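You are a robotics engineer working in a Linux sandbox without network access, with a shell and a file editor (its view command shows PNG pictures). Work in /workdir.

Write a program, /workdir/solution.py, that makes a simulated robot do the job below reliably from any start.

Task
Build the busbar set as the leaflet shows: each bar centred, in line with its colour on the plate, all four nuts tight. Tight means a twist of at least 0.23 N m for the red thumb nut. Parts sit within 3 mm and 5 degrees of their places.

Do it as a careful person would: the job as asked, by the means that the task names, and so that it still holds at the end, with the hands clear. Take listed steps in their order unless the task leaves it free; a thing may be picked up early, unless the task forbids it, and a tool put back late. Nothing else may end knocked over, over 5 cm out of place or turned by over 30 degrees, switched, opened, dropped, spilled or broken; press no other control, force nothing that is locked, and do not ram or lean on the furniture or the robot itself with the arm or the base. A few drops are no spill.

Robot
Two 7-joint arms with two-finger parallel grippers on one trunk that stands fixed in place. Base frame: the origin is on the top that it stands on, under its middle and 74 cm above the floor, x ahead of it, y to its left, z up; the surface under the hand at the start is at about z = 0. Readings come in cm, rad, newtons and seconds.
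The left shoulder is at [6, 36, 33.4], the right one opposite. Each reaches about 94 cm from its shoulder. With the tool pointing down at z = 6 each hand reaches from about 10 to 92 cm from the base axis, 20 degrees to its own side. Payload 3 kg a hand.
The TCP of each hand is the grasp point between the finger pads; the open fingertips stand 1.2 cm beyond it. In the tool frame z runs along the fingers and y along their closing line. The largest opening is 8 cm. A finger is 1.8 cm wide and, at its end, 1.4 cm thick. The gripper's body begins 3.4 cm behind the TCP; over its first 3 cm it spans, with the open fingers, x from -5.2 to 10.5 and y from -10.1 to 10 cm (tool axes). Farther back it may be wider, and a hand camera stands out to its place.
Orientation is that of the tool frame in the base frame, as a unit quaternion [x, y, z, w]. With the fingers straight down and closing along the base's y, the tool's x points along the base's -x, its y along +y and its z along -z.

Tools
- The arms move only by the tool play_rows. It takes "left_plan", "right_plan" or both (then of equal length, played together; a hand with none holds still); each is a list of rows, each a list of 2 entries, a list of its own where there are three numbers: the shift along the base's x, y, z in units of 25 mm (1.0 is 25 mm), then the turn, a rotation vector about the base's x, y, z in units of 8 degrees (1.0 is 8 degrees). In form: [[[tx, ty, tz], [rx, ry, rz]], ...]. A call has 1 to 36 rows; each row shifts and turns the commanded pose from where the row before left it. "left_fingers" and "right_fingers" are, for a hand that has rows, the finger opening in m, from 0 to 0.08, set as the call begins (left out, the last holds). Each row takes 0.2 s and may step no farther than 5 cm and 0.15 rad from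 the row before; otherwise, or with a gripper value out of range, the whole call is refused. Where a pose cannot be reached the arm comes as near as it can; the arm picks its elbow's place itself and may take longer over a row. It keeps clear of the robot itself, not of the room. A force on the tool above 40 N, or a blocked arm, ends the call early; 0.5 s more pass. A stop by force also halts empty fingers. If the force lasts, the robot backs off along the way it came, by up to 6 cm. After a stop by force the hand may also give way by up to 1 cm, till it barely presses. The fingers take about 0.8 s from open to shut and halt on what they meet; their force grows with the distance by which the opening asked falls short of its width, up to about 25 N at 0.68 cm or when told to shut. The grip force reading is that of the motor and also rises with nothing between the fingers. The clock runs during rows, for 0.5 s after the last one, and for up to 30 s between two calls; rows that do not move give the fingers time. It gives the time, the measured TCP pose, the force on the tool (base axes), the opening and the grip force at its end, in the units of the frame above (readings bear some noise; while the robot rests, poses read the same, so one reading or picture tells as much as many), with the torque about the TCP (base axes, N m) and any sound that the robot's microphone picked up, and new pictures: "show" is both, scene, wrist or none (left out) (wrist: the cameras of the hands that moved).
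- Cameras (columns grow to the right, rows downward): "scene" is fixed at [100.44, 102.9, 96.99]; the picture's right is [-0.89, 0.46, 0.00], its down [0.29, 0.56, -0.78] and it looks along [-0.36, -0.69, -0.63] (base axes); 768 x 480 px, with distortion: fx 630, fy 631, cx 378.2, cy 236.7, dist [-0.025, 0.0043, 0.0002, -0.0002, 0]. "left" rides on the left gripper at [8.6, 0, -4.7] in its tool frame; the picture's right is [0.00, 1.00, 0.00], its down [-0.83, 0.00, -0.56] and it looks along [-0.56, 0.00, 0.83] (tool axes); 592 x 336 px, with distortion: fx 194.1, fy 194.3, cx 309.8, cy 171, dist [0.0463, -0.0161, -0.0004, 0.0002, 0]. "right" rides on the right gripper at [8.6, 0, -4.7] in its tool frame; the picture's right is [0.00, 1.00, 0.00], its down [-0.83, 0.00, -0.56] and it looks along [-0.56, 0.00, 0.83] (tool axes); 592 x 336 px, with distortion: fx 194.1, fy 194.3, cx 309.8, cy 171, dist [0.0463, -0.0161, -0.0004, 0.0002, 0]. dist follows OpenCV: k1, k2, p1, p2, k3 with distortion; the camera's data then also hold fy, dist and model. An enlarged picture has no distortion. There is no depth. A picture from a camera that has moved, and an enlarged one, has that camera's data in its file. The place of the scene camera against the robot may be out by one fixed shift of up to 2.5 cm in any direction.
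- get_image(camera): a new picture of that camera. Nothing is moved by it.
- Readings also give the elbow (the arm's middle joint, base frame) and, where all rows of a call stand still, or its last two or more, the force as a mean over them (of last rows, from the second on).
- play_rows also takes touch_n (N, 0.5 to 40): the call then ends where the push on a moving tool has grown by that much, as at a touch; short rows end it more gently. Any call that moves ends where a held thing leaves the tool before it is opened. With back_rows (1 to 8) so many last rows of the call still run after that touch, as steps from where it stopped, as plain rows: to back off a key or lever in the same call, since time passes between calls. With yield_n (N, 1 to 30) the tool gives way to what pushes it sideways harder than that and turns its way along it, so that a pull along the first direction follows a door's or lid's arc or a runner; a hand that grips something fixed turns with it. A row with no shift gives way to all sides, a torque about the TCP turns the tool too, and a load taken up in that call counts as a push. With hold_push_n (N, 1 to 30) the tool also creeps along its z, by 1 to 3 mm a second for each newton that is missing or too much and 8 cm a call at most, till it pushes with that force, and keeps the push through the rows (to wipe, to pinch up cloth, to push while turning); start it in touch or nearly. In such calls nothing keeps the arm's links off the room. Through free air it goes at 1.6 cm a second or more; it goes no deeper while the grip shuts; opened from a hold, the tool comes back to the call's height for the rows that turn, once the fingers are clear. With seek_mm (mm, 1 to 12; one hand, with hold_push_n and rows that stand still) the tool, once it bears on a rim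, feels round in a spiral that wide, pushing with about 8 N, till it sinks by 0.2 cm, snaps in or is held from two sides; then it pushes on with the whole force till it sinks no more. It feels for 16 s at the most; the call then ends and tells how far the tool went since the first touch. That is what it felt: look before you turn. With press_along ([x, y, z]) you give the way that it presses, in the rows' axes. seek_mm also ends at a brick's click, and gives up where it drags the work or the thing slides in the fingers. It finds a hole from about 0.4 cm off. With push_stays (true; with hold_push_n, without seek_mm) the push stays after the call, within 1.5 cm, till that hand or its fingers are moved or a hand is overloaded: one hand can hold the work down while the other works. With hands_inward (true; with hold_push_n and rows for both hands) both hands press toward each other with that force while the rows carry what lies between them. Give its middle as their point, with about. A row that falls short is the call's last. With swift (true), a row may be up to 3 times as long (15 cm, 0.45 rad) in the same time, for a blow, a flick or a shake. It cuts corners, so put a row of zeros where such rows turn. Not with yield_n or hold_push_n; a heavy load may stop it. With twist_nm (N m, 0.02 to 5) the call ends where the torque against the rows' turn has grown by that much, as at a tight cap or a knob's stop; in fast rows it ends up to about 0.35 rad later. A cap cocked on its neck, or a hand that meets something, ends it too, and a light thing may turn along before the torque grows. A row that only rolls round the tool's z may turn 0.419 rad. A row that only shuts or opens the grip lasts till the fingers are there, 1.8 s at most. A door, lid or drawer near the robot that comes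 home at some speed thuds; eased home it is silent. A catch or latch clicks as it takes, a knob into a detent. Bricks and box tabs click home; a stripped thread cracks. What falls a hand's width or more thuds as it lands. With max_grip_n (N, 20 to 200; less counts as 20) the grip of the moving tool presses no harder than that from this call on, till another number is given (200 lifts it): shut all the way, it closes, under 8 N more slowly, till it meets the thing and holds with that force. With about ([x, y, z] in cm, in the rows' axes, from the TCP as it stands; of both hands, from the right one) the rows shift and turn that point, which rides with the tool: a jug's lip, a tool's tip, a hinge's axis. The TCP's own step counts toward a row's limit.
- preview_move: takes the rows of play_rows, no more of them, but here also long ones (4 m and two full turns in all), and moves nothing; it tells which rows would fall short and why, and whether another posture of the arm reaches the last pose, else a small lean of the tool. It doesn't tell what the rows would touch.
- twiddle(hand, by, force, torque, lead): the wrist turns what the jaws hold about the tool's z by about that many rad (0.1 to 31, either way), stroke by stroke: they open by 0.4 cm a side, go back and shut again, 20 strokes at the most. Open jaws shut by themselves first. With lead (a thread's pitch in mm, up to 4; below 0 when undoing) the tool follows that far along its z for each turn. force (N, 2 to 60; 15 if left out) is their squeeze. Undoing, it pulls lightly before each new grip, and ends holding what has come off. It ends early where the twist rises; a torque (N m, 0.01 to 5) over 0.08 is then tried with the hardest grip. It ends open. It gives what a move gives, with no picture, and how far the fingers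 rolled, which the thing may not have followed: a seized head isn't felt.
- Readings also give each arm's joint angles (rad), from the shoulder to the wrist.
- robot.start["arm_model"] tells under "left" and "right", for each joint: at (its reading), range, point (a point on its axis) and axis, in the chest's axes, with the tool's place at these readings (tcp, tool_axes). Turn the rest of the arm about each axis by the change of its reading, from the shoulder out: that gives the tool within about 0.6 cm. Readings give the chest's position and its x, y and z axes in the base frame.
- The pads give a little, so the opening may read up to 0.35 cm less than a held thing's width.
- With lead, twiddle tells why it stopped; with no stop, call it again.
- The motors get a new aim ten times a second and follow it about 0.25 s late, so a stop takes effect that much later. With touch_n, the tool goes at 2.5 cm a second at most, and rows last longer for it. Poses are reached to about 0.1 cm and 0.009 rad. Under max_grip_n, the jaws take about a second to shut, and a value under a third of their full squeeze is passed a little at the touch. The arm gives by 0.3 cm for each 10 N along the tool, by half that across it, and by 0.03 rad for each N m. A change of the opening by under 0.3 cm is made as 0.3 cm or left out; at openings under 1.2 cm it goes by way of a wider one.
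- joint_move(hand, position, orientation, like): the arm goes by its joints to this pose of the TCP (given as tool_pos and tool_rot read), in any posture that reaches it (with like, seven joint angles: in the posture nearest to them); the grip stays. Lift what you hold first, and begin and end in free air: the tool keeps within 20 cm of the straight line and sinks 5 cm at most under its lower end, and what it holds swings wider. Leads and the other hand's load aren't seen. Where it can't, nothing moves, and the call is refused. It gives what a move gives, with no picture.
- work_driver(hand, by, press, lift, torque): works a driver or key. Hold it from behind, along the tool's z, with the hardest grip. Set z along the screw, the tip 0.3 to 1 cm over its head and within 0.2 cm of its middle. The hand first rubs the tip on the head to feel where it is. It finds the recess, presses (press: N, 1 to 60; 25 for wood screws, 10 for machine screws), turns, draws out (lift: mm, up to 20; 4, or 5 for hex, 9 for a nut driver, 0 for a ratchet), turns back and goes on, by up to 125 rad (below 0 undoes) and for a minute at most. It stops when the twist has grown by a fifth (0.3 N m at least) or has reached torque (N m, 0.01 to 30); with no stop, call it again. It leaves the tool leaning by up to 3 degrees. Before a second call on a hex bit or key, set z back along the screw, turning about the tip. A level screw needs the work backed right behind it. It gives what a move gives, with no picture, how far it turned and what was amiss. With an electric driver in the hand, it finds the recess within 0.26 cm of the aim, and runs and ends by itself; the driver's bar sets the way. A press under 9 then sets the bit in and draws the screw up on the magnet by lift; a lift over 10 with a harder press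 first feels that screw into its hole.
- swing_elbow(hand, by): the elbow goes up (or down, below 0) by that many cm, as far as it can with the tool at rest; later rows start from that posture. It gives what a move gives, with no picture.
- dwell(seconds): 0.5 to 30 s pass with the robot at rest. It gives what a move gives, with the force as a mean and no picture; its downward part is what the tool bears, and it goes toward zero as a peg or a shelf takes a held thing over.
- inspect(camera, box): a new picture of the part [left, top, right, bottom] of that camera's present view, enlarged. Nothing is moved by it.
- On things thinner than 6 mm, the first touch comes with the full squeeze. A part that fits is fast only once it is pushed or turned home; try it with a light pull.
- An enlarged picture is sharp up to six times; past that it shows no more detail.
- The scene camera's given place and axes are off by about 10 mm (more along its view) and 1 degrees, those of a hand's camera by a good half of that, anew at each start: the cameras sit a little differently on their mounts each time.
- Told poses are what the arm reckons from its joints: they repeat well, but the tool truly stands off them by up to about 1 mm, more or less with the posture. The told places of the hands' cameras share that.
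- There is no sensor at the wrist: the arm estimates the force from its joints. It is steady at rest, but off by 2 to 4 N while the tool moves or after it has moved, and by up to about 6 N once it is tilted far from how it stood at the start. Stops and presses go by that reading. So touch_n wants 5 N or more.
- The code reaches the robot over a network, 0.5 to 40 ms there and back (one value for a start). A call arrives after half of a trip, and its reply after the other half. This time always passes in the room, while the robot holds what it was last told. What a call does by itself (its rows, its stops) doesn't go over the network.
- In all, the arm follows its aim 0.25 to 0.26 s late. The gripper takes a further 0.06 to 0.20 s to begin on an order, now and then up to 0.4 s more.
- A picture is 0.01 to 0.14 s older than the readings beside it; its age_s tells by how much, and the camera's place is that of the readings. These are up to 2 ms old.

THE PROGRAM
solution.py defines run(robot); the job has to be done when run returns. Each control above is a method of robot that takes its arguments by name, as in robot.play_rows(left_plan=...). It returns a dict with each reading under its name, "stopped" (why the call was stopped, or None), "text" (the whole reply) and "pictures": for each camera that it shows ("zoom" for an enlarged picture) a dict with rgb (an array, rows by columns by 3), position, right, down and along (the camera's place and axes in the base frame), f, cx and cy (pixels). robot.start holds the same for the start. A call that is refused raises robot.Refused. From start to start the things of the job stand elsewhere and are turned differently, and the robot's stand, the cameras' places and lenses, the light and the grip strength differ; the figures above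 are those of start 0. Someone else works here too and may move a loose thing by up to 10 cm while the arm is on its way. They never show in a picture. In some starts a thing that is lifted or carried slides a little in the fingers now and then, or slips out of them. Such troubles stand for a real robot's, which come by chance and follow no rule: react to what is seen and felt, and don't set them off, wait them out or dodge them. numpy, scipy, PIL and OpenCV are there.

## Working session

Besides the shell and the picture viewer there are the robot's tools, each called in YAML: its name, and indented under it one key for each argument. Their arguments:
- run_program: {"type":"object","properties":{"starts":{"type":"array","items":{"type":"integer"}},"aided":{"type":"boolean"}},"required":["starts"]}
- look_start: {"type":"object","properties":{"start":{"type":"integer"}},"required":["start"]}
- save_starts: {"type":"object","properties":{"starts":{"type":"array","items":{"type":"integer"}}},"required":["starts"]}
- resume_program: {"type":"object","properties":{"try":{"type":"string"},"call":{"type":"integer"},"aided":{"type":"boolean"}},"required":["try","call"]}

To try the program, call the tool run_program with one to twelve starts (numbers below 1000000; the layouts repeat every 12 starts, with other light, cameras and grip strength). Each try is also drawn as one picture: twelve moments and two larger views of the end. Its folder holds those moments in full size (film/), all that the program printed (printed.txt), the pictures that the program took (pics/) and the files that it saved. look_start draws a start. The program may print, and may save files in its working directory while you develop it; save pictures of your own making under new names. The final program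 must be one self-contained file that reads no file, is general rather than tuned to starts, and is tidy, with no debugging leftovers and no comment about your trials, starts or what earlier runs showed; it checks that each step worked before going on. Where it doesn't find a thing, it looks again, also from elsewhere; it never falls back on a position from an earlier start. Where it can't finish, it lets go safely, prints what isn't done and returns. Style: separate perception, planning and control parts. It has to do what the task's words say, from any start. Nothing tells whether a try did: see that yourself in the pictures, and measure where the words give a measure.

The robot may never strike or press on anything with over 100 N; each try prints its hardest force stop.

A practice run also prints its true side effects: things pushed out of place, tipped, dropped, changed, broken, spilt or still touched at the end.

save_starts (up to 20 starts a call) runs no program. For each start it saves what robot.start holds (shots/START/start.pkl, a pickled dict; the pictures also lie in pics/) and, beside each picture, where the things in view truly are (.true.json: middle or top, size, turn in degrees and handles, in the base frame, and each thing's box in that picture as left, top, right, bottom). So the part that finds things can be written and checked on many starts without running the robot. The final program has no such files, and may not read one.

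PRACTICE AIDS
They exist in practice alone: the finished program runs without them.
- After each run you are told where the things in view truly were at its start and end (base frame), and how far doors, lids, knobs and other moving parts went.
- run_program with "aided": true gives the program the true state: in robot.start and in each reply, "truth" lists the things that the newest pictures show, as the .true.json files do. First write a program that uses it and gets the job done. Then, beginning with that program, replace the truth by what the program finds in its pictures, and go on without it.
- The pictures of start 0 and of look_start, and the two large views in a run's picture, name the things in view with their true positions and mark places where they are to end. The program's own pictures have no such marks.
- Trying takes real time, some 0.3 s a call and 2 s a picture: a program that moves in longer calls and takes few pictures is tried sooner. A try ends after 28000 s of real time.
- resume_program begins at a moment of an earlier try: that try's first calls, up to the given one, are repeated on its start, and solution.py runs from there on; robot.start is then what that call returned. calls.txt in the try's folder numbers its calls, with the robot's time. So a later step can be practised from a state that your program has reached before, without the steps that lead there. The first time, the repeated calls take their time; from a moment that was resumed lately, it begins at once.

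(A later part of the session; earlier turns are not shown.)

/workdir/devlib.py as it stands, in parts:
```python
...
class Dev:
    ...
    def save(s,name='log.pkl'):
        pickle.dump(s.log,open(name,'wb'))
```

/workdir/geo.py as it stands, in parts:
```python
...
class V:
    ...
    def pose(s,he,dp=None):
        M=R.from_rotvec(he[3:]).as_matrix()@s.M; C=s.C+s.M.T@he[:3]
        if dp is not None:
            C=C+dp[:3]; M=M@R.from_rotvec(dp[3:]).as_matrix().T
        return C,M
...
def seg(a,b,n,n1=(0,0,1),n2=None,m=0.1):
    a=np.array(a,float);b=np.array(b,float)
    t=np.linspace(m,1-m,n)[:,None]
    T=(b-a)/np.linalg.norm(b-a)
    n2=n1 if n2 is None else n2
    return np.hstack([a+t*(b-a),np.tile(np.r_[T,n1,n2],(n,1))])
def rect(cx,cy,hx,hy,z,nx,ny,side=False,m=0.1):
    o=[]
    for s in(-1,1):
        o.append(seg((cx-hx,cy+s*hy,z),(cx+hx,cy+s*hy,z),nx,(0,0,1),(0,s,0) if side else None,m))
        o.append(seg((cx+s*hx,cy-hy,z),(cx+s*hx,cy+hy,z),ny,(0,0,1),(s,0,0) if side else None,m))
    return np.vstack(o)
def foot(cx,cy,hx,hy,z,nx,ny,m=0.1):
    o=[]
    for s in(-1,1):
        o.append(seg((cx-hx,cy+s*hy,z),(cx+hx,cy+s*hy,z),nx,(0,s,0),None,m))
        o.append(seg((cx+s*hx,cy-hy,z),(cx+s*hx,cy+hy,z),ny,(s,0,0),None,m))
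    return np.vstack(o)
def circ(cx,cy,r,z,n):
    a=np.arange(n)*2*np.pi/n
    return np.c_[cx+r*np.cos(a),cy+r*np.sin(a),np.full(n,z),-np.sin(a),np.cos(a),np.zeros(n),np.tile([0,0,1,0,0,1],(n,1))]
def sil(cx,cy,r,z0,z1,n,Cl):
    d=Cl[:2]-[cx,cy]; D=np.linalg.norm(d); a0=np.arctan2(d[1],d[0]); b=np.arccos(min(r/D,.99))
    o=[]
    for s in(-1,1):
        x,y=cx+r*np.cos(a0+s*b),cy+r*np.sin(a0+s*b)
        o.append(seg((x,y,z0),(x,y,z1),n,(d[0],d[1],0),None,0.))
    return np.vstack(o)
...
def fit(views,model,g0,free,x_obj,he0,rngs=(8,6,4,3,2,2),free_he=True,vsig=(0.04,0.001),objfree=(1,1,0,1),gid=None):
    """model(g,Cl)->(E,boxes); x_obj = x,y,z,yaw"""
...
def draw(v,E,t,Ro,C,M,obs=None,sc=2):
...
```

run_program:
  starts: [1]
  aided: true

```text
start 1: the program ran to its end; ended at 97 s after 141 calls; force stops 0; side effects: none; picture: runs/005_start1/film.png
truly, at the start (base frame, cm): brown support middle [65.3, -9.1, 1.3], turned 169.0 degrees; grey clamp middle [47.0, 26.7, 1.0], turned 179.0 degrees; brown support middle [59.5, -8.6, 1.3], turned 176.0 degrees; grey clamp middle [36.4, 27.0, 1.0], turned 165.0 degrees; red busbar middle [47.3, -44.9, 1.8], turned 94.0 degrees; yellow busbar middle [55.6, -44.3, 1.8], turned 94.0 degrees; blue busbar middle [43.1, -45.2, 1.8], turned 94.0 degrees; black busbar middle [51.4, -44.6, 1.8], turned 94.0 degrees; phase barrier middle [38.9, -45.5, 3.1], turned 94.0 degrees; phase barrier middle [34.7, -45.8, 3.1], turned 94.0 degrees; phase barrier middle [30.5, -46.1, 3.1], turned 94.0 degrees; clear shroud middle [60.5, 20.7, 1.2], turned 81.0 degrees; red thumb nut middle [64.5, -25.0, 0.8], turned 97.0 degrees; red thumb nut middle [58.7, -22.4, 0.8], turned 86.0 degrees; red thumb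 nut middle [67.8, 6.1, 0.8], turned 81.0 degrees; red thumb nut middle [61.6, 3.8, 0.8], turned 82.0 degrees
truly, at the end (base frame, cm): brown support middle [65.3, -9.1, 1.3], turned 169.0 degrees; grey clamp middle [47.0, 26.7, 1.0], turned 179.0 degrees; brown support middle [59.5, -8.6, 1.3], turned 176.0 degrees; grey clamp middle [36.4, 27.0, 1.0], turned 165.0 degrees; red busbar middle [47.3, -44.9, 1.8], turned 94.0 degrees; yellow busbar middle [55.6, -44.3, 1.8], turned 94.0 degrees; blue busbar middle [43.1, -45.2, 1.8], turned 94.0 degrees; black busbar middle [51.4, -44.6, 1.8], turned 94.0 degrees; phase barrier middle [38.9, -45.5, 3.1], turned 94.0 degrees; phase barrier middle [34.7, -45.8, 3.1], turned 94.0 degrees; phase barrier middle [30.5, -46.1, 3.1], turned 94.0 degrees; clear shroud middle [60.5, 20.7, 1.2], turned 81.0 degrees; red thumb nut middle [64.5, -25.0, 0.8], turned 97.0 degrees; red thumb nut middle [58.7, -22.4, 0.8], turned 86.0 degrees; red thumb nut middle [67.8, 6.1, 0.8], turned 81.0 degrees; red thumb nut middle [61.6, 3.8, 0.8], turned 82.0 degrees
 1.1, -0.9] 47.6
go right [ 49.1  -44.3   17.78] err [-0.07  0.06 -0.1 ] [-0.41  0.08  0.  ] None [-0.3, -0.4, -1.0] 49.5
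go right [ 49.1  -38.89  16.51] err [ 0.06 -0.05  0.02] [-0.03  0.01  0.08] None [1.5, 0.5, -3.4] 50.6
go right [ 48.46 -44.56  17.78] err [ 0.01  0.01 -0.04] [-0.06  0.15  0.08] None [-0.6, 0.6, -3.0] 52.6
go right [ 33.97 -44.07  17.9 ] err [-0.08 -0.02 -0.01] [ 0.11 -0.04 -0.13] None [0.0, 1.3, -2.1] 54.6
go right [ 35.1  -38.87  16.5 ] err [-0.02  0.04  0.05] [ 0.13  0.12 -0.27] None [0.0, -0.3, -2.5] 56.5
go right [ 35.1 -43.6  17.9] err [ 0.03  0.05 -0.04] [ 0.08 -0.41  0.32] None [0.3, 1.3, -1.6] 57.7
go right [ 36.23 -44.07  17.9 ] err [0.07 0.06 0.06] [-0.09  0.21 -0.33] None [-0.1, -0.2, -2.8] 59.6
go right [ 45 -45  30] err [-0.04 -0.08  0.1 ] [-0.11  0.11 -0.23] None [-0.2, -0.4, -3.1] 61.3
go left [44.6  -7.3  19.36] err [0.14 0.02 0.04] [-0.23  0.    0.11] None [-0.2, 0.2, -0.2] 65.4
go left [44.4  -7.5  19.36] err [-0.12  0.02  0.03] [-0.24  0.08 -0.32] None [0.4, 0.0, 0.2] 68.5
go left [44.54 -7.44 19.36] err [ 0.02 -0.05  0.01] [ 0.21 -0.09  0.33] None [0.8, -0.2, 0.7] 70.5
go left [44.26 -7.44 19.36] err [ 0.07 -0.03 -0.01] [-0.13  0.32 -0.59] None [0.5, 0.1, 0.3] 73.6
go left [50 10 25] err [ 0.06  0.   -0.02] [-0.21  0.09  0.59] None [0.2, -2.2, -0.5] 76.7
go left [49.65 26.7  13.28] err [-0.01  0.04 -0.02] [-0.23  0.34 -0.11] None [0.0, -0.7, 0.5] 78.6
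go left [45.63 26.7  13.51] err [-0.03 -0.06  0.02] [0.54 0.19 0.21] None [1.0, -0.2, 2.1] 80.2
go left [48.87 24.83 13.28] err [0.1  0.06 0.  ] [-0.49  0.33 -0.03] None [-1.8, 0.0, 1.0] 82.2
go left [47.   24.05 13.28] err [-0.08 -0.04 -0.08] [ 0.   -0.49 -0.16] None [1.0, -0.9, 1.0] 84.1
go left [47.   21.22 12.21] err [ 0.04  0.05 -0.03] [-0.05 -0.   -0.  ] None [0.8, -0.8, 0.3] 85.2
go left [60.5  19.8  17.18] err [0.04 0.05 0.09] [ 0.08  0.24 -0.  ] None [0.0, -0.5, 0.3] 86.8
go left [60.5  15.69 16.4 ] err [-0.03  0.03 -0.02] [-0.13 -0.28  0.29] None [-0.4, -0.7, 0.2] 88.0
go left [61.14 20.06 17.18] err [ 0.05 -0.06 -0.04] [ 0.19  0.17 -0.03] None [-0.5, -1.8, -0.2] 89.9
go left [61.4  20.7  17.18] err [-0.02 -0.03  0.04] [-0.11 -0.34  0.  ] None [-0.2, -1.1, 1.3] 91.8
go left [65.51 20.7  16.4 ] err [ 0.04  0.04 -0.  ] [-0.04  0.17 -0.34] None [-1.3, -0.8, 0.6] 92.9
go left [63.5  20.7  11.54] err [-0.09 -0.05  0.09] [-0.11  0.    0.23] None [0.1, -0.8, 0.9] 94.0
go left [60.5  17.7  11.54] err [ 0.08 -0.07 -0.12] [ 0.24 -0.24 -0.4 ] None [0.7, 0.0, 0.5] 97.2
```

```bash
cd /workdir; cat > showlog.py <<'EOF'
import sys,pickle,numpy as np,cv2
from PIL import Image
L=pickle.load(open(sys.argv[1],'rb')); tags=sys.argv[3].split(','); cols=int(sys.argv[4]) if len(sys.argv)>4 else 3
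ims=[]
for i,p in enumerate(L):
    if 'box' in p and p['tag'] in tags:
        im=np.zeros((336,592,3),np.uint8); a=p['rgb']; im[:a.shape[0],:a.shape[1]]=a
        cv2.putText(im,f"{i}",(5,18),0,0.6,(0,255,255),2); ims.append(im)
while len(ims)%cols: ims.append(np.zeros_like(ims[0]))
Image.fromarray(np.vstack([np.hstack(ims[i:i+cols]) for i in range(0,len(ims),cols)])).save(sys.argv[2])
EOF
python3 showlog.py runs/005_start1/log.pkl tmp/a.png comb,stud,slot,nut; python3 showlog.py runs/005_start1/log.pkl tmp/b.png support,bars,barr; python3 showlog.py runs/005_start1/log.pkl tmp/c.png clamp,shroud,handle
```

```text
(no output)
```

View /workdir/tmp/a.png

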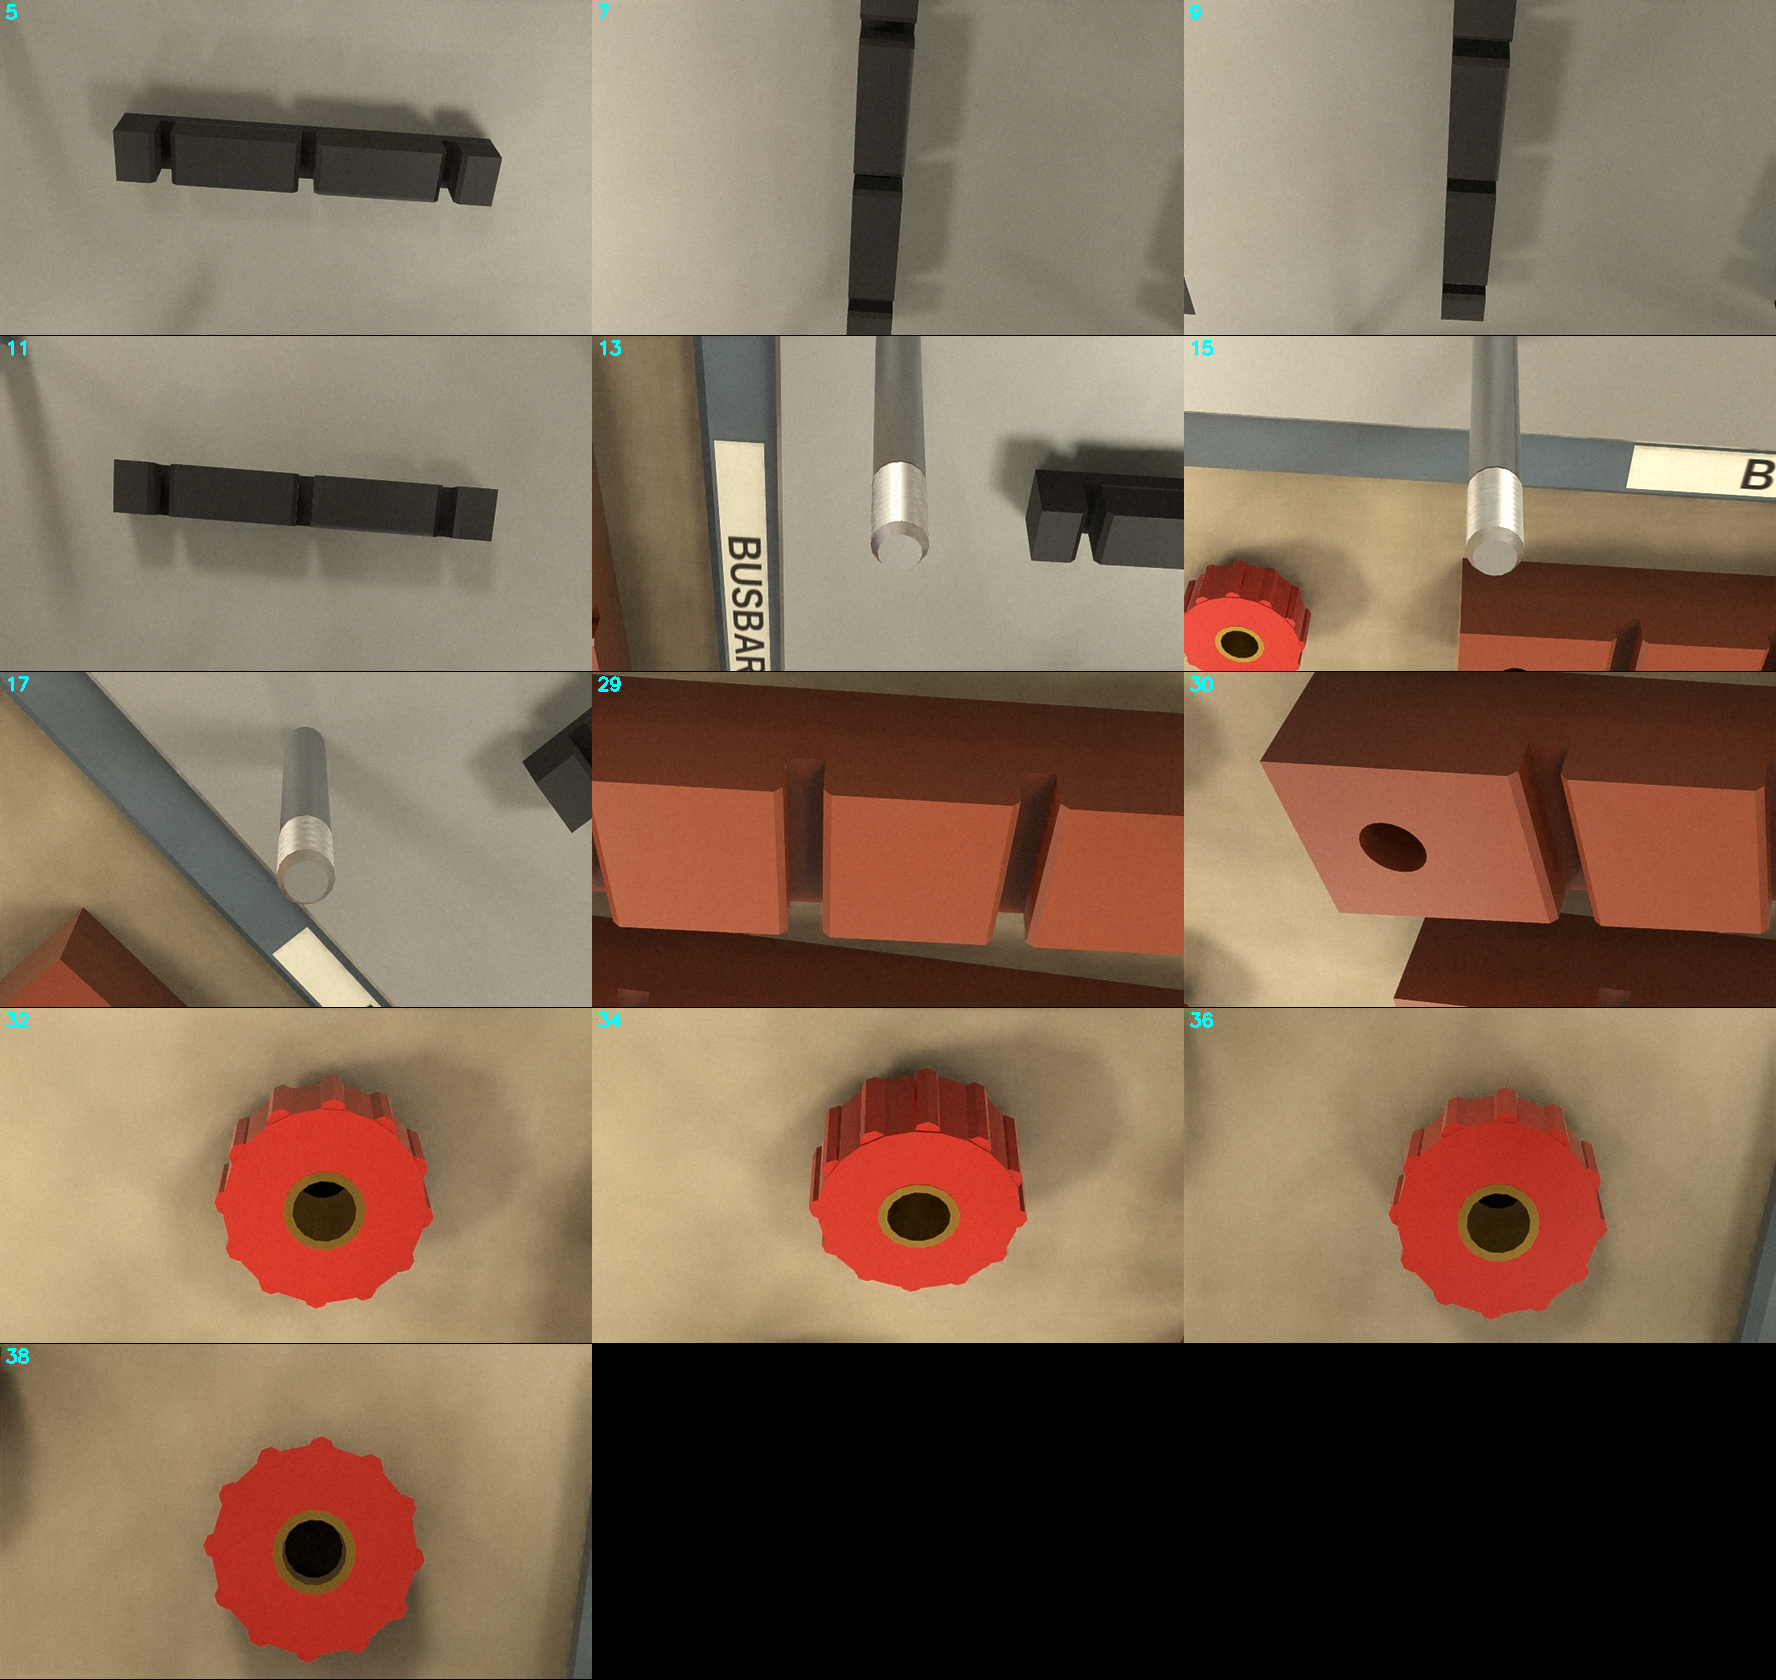

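View /workdir/tmp/b.png

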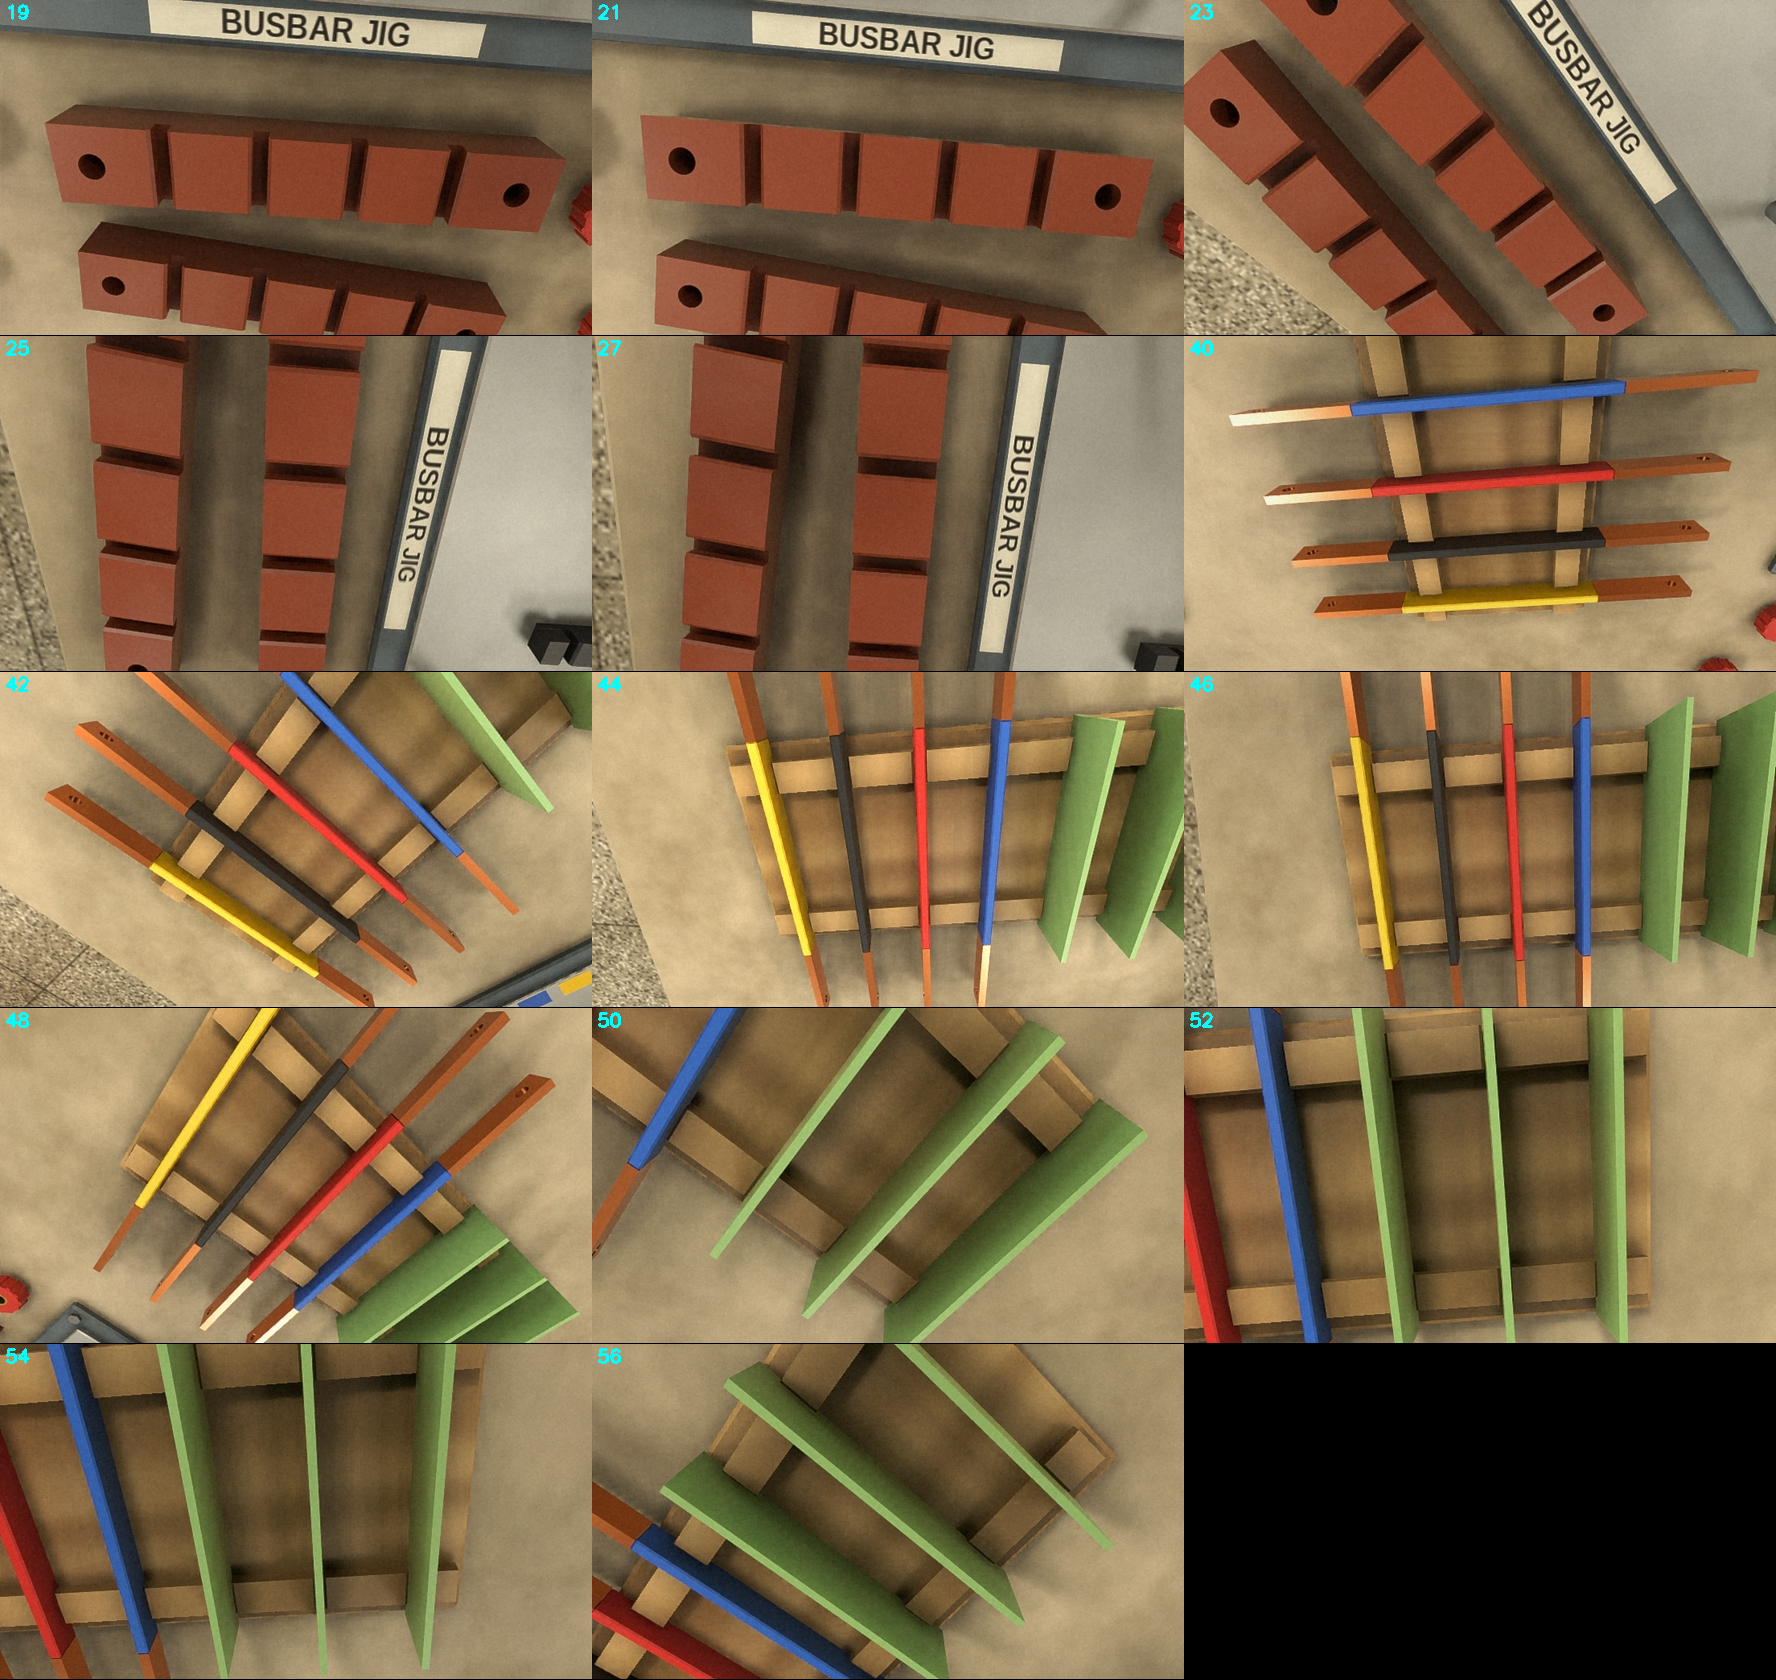

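View /workdir/tmp/c.png

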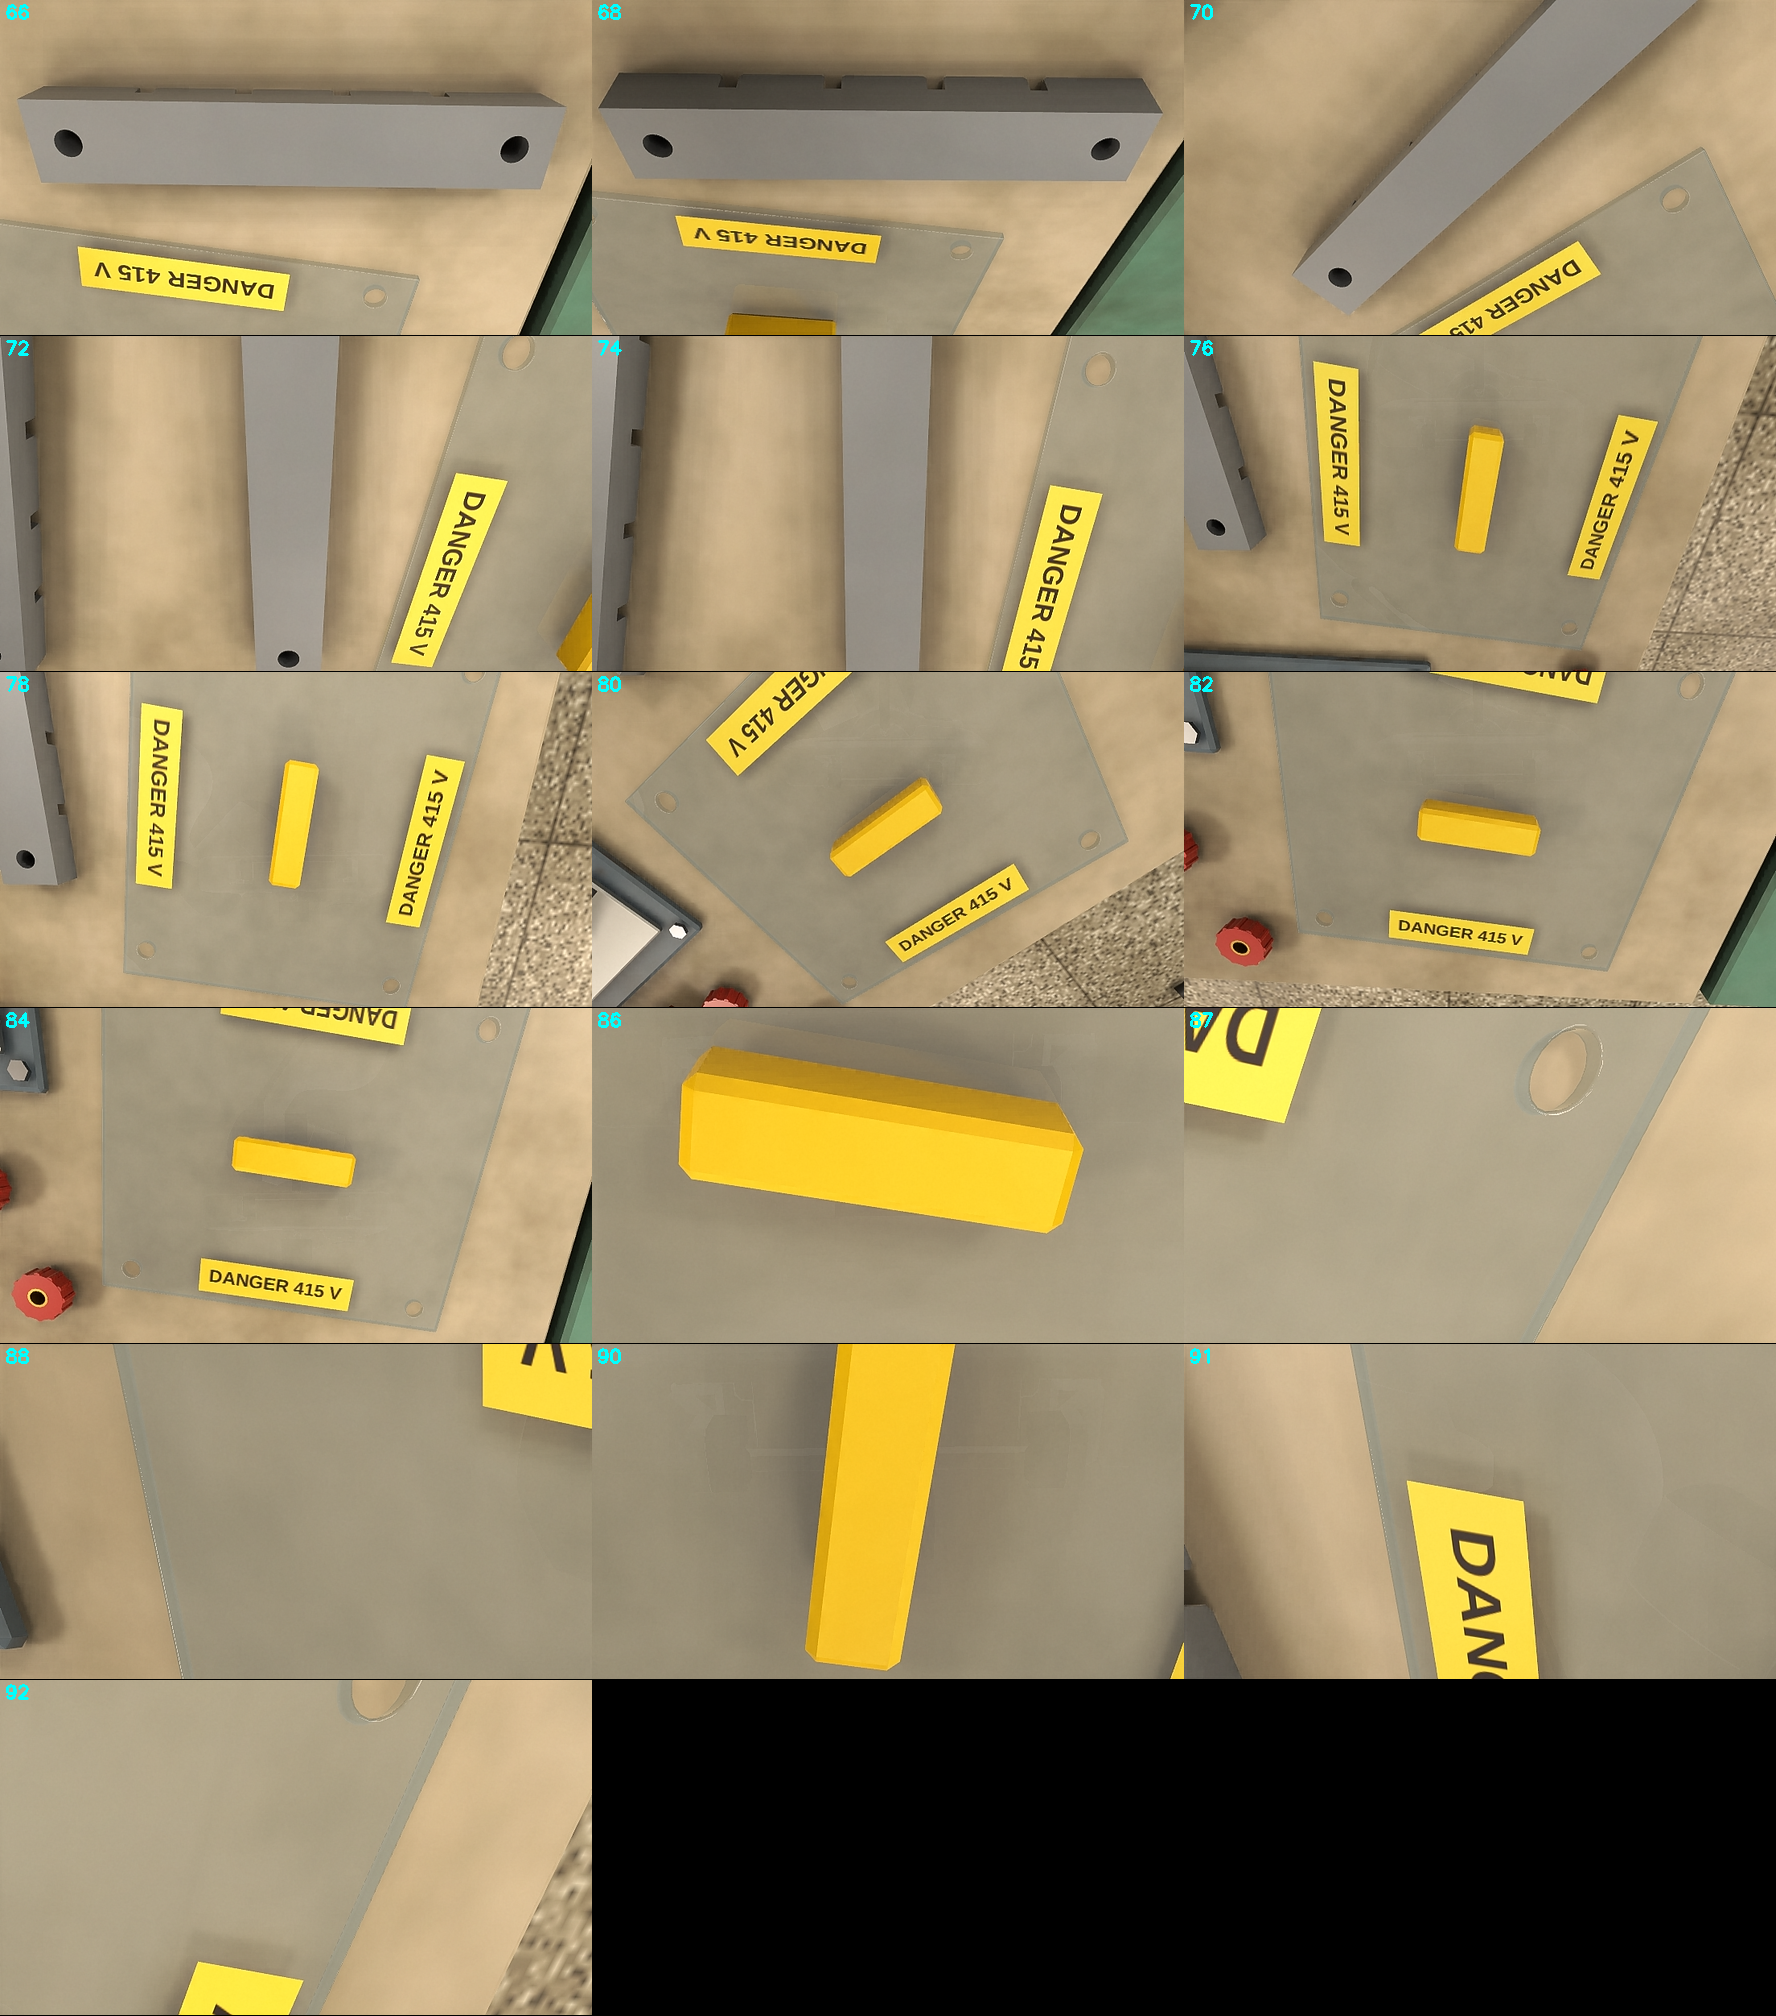

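```bash
cd /workdir; cat > tmp/jig3.py <<'EOF'
import sys; sys.path.insert(0,'.')
from geo import *
from PIL import Image
L=pickle.load(open('runs/004_start1/log.pkl','rb'))
views=[V(p) for p in L if 'box' in p and p['tag'][0]=='v'][:10]
L=pickle.load(open('runs/005_start1/log.pkl','rb'))
views+=[V(p) for p in L if 'box' in p and p['tag'] in('jig','comb','stud') and p['hand']=='right']
g,o,he,dp=pickle.load(open('tmp/jig1.pkl','rb'))
g0=dict(pz=1.52,pitch=3.4,pv=14.0,phu=1.2,phv=0.9,qv=14,qhu=1.2,qhv=1.0,su=7.5,sv=8.5,sr=0.39,plu=9.7,plv=14.8,fu=11.3,fv=16.6,fz=0.9,cv=5,chv=0.6,chu=4.6,cz=2.95,sz=7.87,tr=0.3,sw=0.28,thr=0.4,thz=6.5)
def model(g,Cl):
    E=[];B=[]
    for k in range(4):
        E.append(rect((k-1.5)*g['pitch'],-g['pv'],g['phu'],g['phv'],g['pz'],4,4,m=.2))
        E.append(rect((k-1.5)*g['pitch'],g['qv'],g['qhu'],g['qhv'],g['pz'],4,4,m=.2))
    for a in(-1,1):
        for b in(-1,1):
            E.append(sil(a*g['su'],b*g['sv'],g['sr'],g['pz']+.5,g['pz']+4,8,Cl))
            E.append(sil(a*g['su'],b*g['sv'],g['thr'],6.8,7.5,3,Cl))
            E.append(circ(a*g['su'],b*g['sv'],g['tr'],g['sz'],12))
            B.append(((a*g['su'],b*g['sv'],g['pz']+3),(.28,.28,3)))
    E.append(rect(0,0,g['plu'],g['plv'],g['pz'],20,30,m=.05))
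    E.append(rect(0,0,g['fu'],g['fv'],g['fz'],20,30,m=.08))
    for b in(-1,1):
        E.append(rect(0,b*g['cv'],g['chu'],g['chv'],g['cz'],12,3,side=True))
        E.append(foot(0,b*g['cv'],g['chu'],g['chv'],g['pz'],12,3))
        for k in(-1,0,1):
            for s in(-1,1): E.append(seg((k*g['pitch']+s*g['sw'],b*g['cv']-.5,g['cz']),(k*g['pitch']+s*g['sw'],b*g['cv']+.5,g['cz']),4))
    return np.vstack(E),B
g,o,he,dp,obs=fit(views,model,g0,[k for k in g0 if k not in('pz','thz')],[o[0],o[1],0,o[3]],he,rngs=(5,4,3,2,2),objfree=(1,1,1,1))
print({k:round(float(v),3) for k,v in g.items()},o,he[:3],np.degrees(he[3:])); print(dp[:,:3].std(0),np.degrees(dp[:,3:]).std(0))
pickle.dump((g,o,he,dp),open('tmp/jig3.pkl','wb'))
views=[V(p) for p in L if 'box' in p and p['tag'] in('jig',) and p['hand']=='left']
g2,o2,he2,dp,obs=fit(views,model,g,[],o,np.zeros(6),rngs=(14,10,8,5,4,3,2,2),objfree=(1,1,0,1))
print(o2,he2[:3],np.degrees(he2[3:]));print(dp[:,:3].std(0),np.degrees(dp[:,3:]).std(0))
pickle.dump((he,he2),open('tmp/he1.pkl','wb'))
EOF
time python3 tmp/jig3.py
cat > tmp/parts.py <<'EOF'
import sys; sys.path.insert(0,'.')
from geo import *
from PIL import Image
L=pickle.load(open('runs/005_start1/log.pkl','rb'))
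heR,heL=pickle.load(open('tmp/he1.pkl','rb'))
def go(name,tags,he,model,g0,x,fixed=(),rngs=(8,6,4,3,2,2),show=0,objfree=(1,1,0,1)):
    views=[V(p) for p in L if 'box' in p and p['tag'] in tags]
    g,o,he,dp,obs=fit(views,model,g0,[k for k in g0 if k not in fixed],x,he,rngs=rngs,free_he=False,objfree=objfree)
    print(name,{k:round(float(v),3) for k,v in g.items()},o,np.degrees(o[3]))
    Ro=R.from_euler('z',o[3]).as_matrix()
    return draw(views[show],model(g,obs[show][3])[0],o[:3],Ro,*views[show].pose(he,dp[show]),obs[show],sc=1)
def sup(g,Cl):
    E=[rect(0,0,g['hl'],g['hw'],g['h'],30,6,side=True),foot(0,0,g['hl'],g['hw'],0,20,5)]
    for s in(-1,1):
        E.append(circ(s*g['hu'],0,g['hr'],g['h'],16))
        for k in range(4):
            u=(k-1.5)*g['pitch']
            E.append(seg((u+s*g['sw'],-1.3,g['h']),(u+s*g['sw'],1.3,g['h']),5))
            E.append(seg((u+s*g['si'],-1.3,g['h']-g['ch']),(u+s*g['si'],1.3,g['h']-g['ch']),5,(-s,0,1)))
            E.append(seg((u-.2,s*g['hw'],g['sz']),(u+.2,s*g['hw'],g['sz']),3,(0,s,0)))
    return np.vstack(E),[]
ims=[go('support',('support','slot'),heR,sup,dict(hl=8.8,hw=1.4,h=2.6,hu=7.5,hr=.45,pitch=3.4,sw=.41,si=.3,ch=.1,sz=1.5),[59.5,-8.6,0,np.radians(86)],show=5)]
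def cl(g,Cl):
    E=[rect(0,0,g['hl'],g['hw'],g['h'],30,6,side=True),foot(0,0,g['hl'],g['hw'],0,20,5)]
    for s in(-1,1):
        E.append(circ(s*g['hu'],0,g['hr'],g['h'],16))
        for k in range(4):
            u=(k-1.5)*3.4
            E.append(seg((u-.2,s*g['hw'],g['sz']),(u+.2,s*g['hw'],g['sz']),3,(0,s,0)))
            for a in(-1,1): E.append(seg((u+a*g['si'],s*g['hw'],.2),(u+a*g['si'],s*g['hw'],g['sz']-.1),3,(0,s,0)))
    return np.vstack(E),[]
ims.append(go('clamp',('clamp',),heL,cl,dict(hl=8.8,hw=1.4,h=2.0,hu=7.5,hr=.45,si=.3,sz=.7),[47,26.7,0,np.radians(89)],show=1))
def nut(g,Cl):
    E=[circ(0,0,g['r1'],g['h1'],24),circ(0,0,g['r2'],g['h1'],24),circ(0,0,g['r3'],g['h'],60)]
    return np.vstack(E),[]
ims.append(go('nut',('nut',),heR,nut,dict(r1=.43,r2=.56,r3=1.42,h=1.6,h1=1.6),[58.7,-22.4,0,0],rngs=(10,8,6,4,3,2),objfree=(1,1,0,0)))
def bar(g,Cl):
    E=[rect(0,0,g['sl'],g['sw'],g['sz'],20,2,side=True,m=.05)]
    for s in(-1,1):
        for a in(-1,1): E.append(seg((s*7,a*g['hw'],g['z']),(s*12.8,a*g['hw'],g['z']),10))
        E.append(seg((s*g['hl'],-.15,g['z']),(s*g['hl'],.15,g['z']),3))
        for a in(-1,1): E.append(seg((s*7,a*g['hw'],g['z0']),(s*12.8,a*g['hw'],g['z0']),10,(0,a,0)))
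    return np.vstack(E),[]
ims.append(go('bar',('bars',),heR,bar,dict(sl=6.5,sw=.28,sz=2.83,hw=.25,z=2.8,hl=13,z0=.8),[47.3,-44.9,0,np.radians(94)],rngs=(4,3,2,2)))
def barr(g,Cl):
    E=[rect(0,0,g['hl'],g['hw'],g['z'],20,2,side=True,m=.05)]
    return np.vstack(E),[]
ims.append(go('barrier',('barr',),heR,barr,dict(hl=6.6,hw=.15,z=5.3),[34.7,-45.8,0,np.radians(94)],rngs=(5,3,2,2)))
def sh(g,Cl):
    E=[rect(0,0,g['hl'],g['hw'],g['t'],20,20),rect(0,0,g['kl'],g['kw'],g['kz'],10,4,side=True,m=.2),foot(0,0,g['kl'],g['kw'],g['kz0'],10,4,m=.2)]
    for s in(-1,1):
        E.append(rect(0,s*g['lv'],g['ll'],g['lw'],g['lz'],12,4))
        for a in(-1,1): E.append(circ(s*g['su'],a*g['sv'],g['hr'],g['t'],12))
    return np.vstack(E),[]
ims.append(go('shroud',('shroud','handle'),heL,sh,dict(hl=10.2,hw=8.8,t=.3,kl=3,kw=.8,kz=2.2,kz0=.5,lv=7.1,ll=4.7,lw=1.1,lz=.3,su=8.5,sv=7.5,hr=.55),[60.5,20.7,0,np.radians(81)],rngs=(8,6,4,3,2,2),show=2))
Image.fromarray(np.vstack([np.hstack(ims[:3]),np.hstack(ims[3:])])).save('tmp/a.png')
EOF
time python3 tmp/parts.py | grep -v ^rng
```

```text
rng 5 n 5751 mad 0.293768607782343
rng 4 n 5864 mad 0.2483547302506303
rng 3 n 5841 mad 0.21610545846762283
rng 2 n 5794 mad 0.17975535178519847
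rng 2 n 5788 mad 0.16637153455361992
{'pz': 1.52, 'pitch': 3.399, 'pv': 13.989, 'phu': 1.202, 'phv': 0.907, 'qv': 13.942, 'qhu': 0.792, 'qhv': 0.951, 'su': 7.491, 'sv': 8.487, 'sr': 0.384, 'plu': 9.611, 'plv': 14.892, 'fu': 11.293, 'fv': 16.49, 'fz': 0.806, 'cv': 4.994, 'chv': 0.6, 'chu': 4.497, 'cz': 2.896, 'sz': 7.996, 'tr': 0.398, 'sw': 0.246, 'thr': 0.395, 'thz': 6.5} [44.446 -7.282 -0.053 -0.075] [-0.165 -0.152 -0.46 ] [-0.226  0.022 -0.032]
[0.022 0.012 0.011] [0.026 0.029 0.018]
rng 14 n 1772 mad 2.76154812410555
rng 10 n 1791 mad 0.9721003716372083
rng 8 n 1773 mad 0.4434033285521024
rng 5 n 1779 mad 0.18052323558258038
rng 4 n 1771 mad 0.15674223681446356
rng 3 n 1769 mad 0.14875081030194487
rng 2 n 1755 mad 0.13866170276340276
rng 2 n 1753 mad 0.1393194305197523
[44.427 -7.335 -0.053 -0.071] [0.118 0.63  0.645] [-0.367 -0.14  -0.124]
[0.007 0.005 0.015] [0.025 0.023 0.012]
support {'hl': 8.869, 'hw': 1.415, 'h': 2.615, 'hu': 7.561, 'hr': 0.459, 'pitch': 3.403, 'sw': 0.284, 'si': 0.284, 'ch': -0.001, 'sz': 1.816} [59.541 -8.454  0.     1.494] 85.62716297867479
clamp {'hl': 8.825, 'hw': 1.408, 'h': 2.025, 'hu': 7.521, 'hr': 0.458, 'si': 0.292, 'sz': 0.818} [46.97  26.663  0.     1.555] 89.07547697865179
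nut {'r1': 0.389, 'r2': 0.497, 'r3': 1.436, 'h': 1.633, 'h1': 1.65} [ 58.69  -22.279   0.      0.   ] 4.684865778409621e-07
bar {'sl': 6.741, 'sw': 0.261, 'sz': 2.912, 'hw': 0.257, 'z': 2.958, 'hl': 12.993, 'z0': 0.996} [ 47.302 -44.802   0.      1.646] 94.31270821221024
barrier {'hl': 6.618, 'hw': 0.158, 'z': 5.407} [ 34.645 -45.71    0.      1.646] 94.29493181272234
shroud {'hl': 10.219, 'hw': 8.82, 't': 0.445, 'kl': 3.016, 'kw': 0.808, 'kz': 2.284, 'kz0': 0.687, 'lv': 7.22, 'll': 4.514, 'lw': 1.006, 'lz': 0.499, 'su': 8.518, 'sv': 7.523, 'hr': 0.496} [60.48  20.691  0.     1.414] 80.992819483459
real	2m11.444s
user	2m16.747s
sys	0m0.387s

real	0m37.562s
user	0m44.298s
sys	0m0.189s
```

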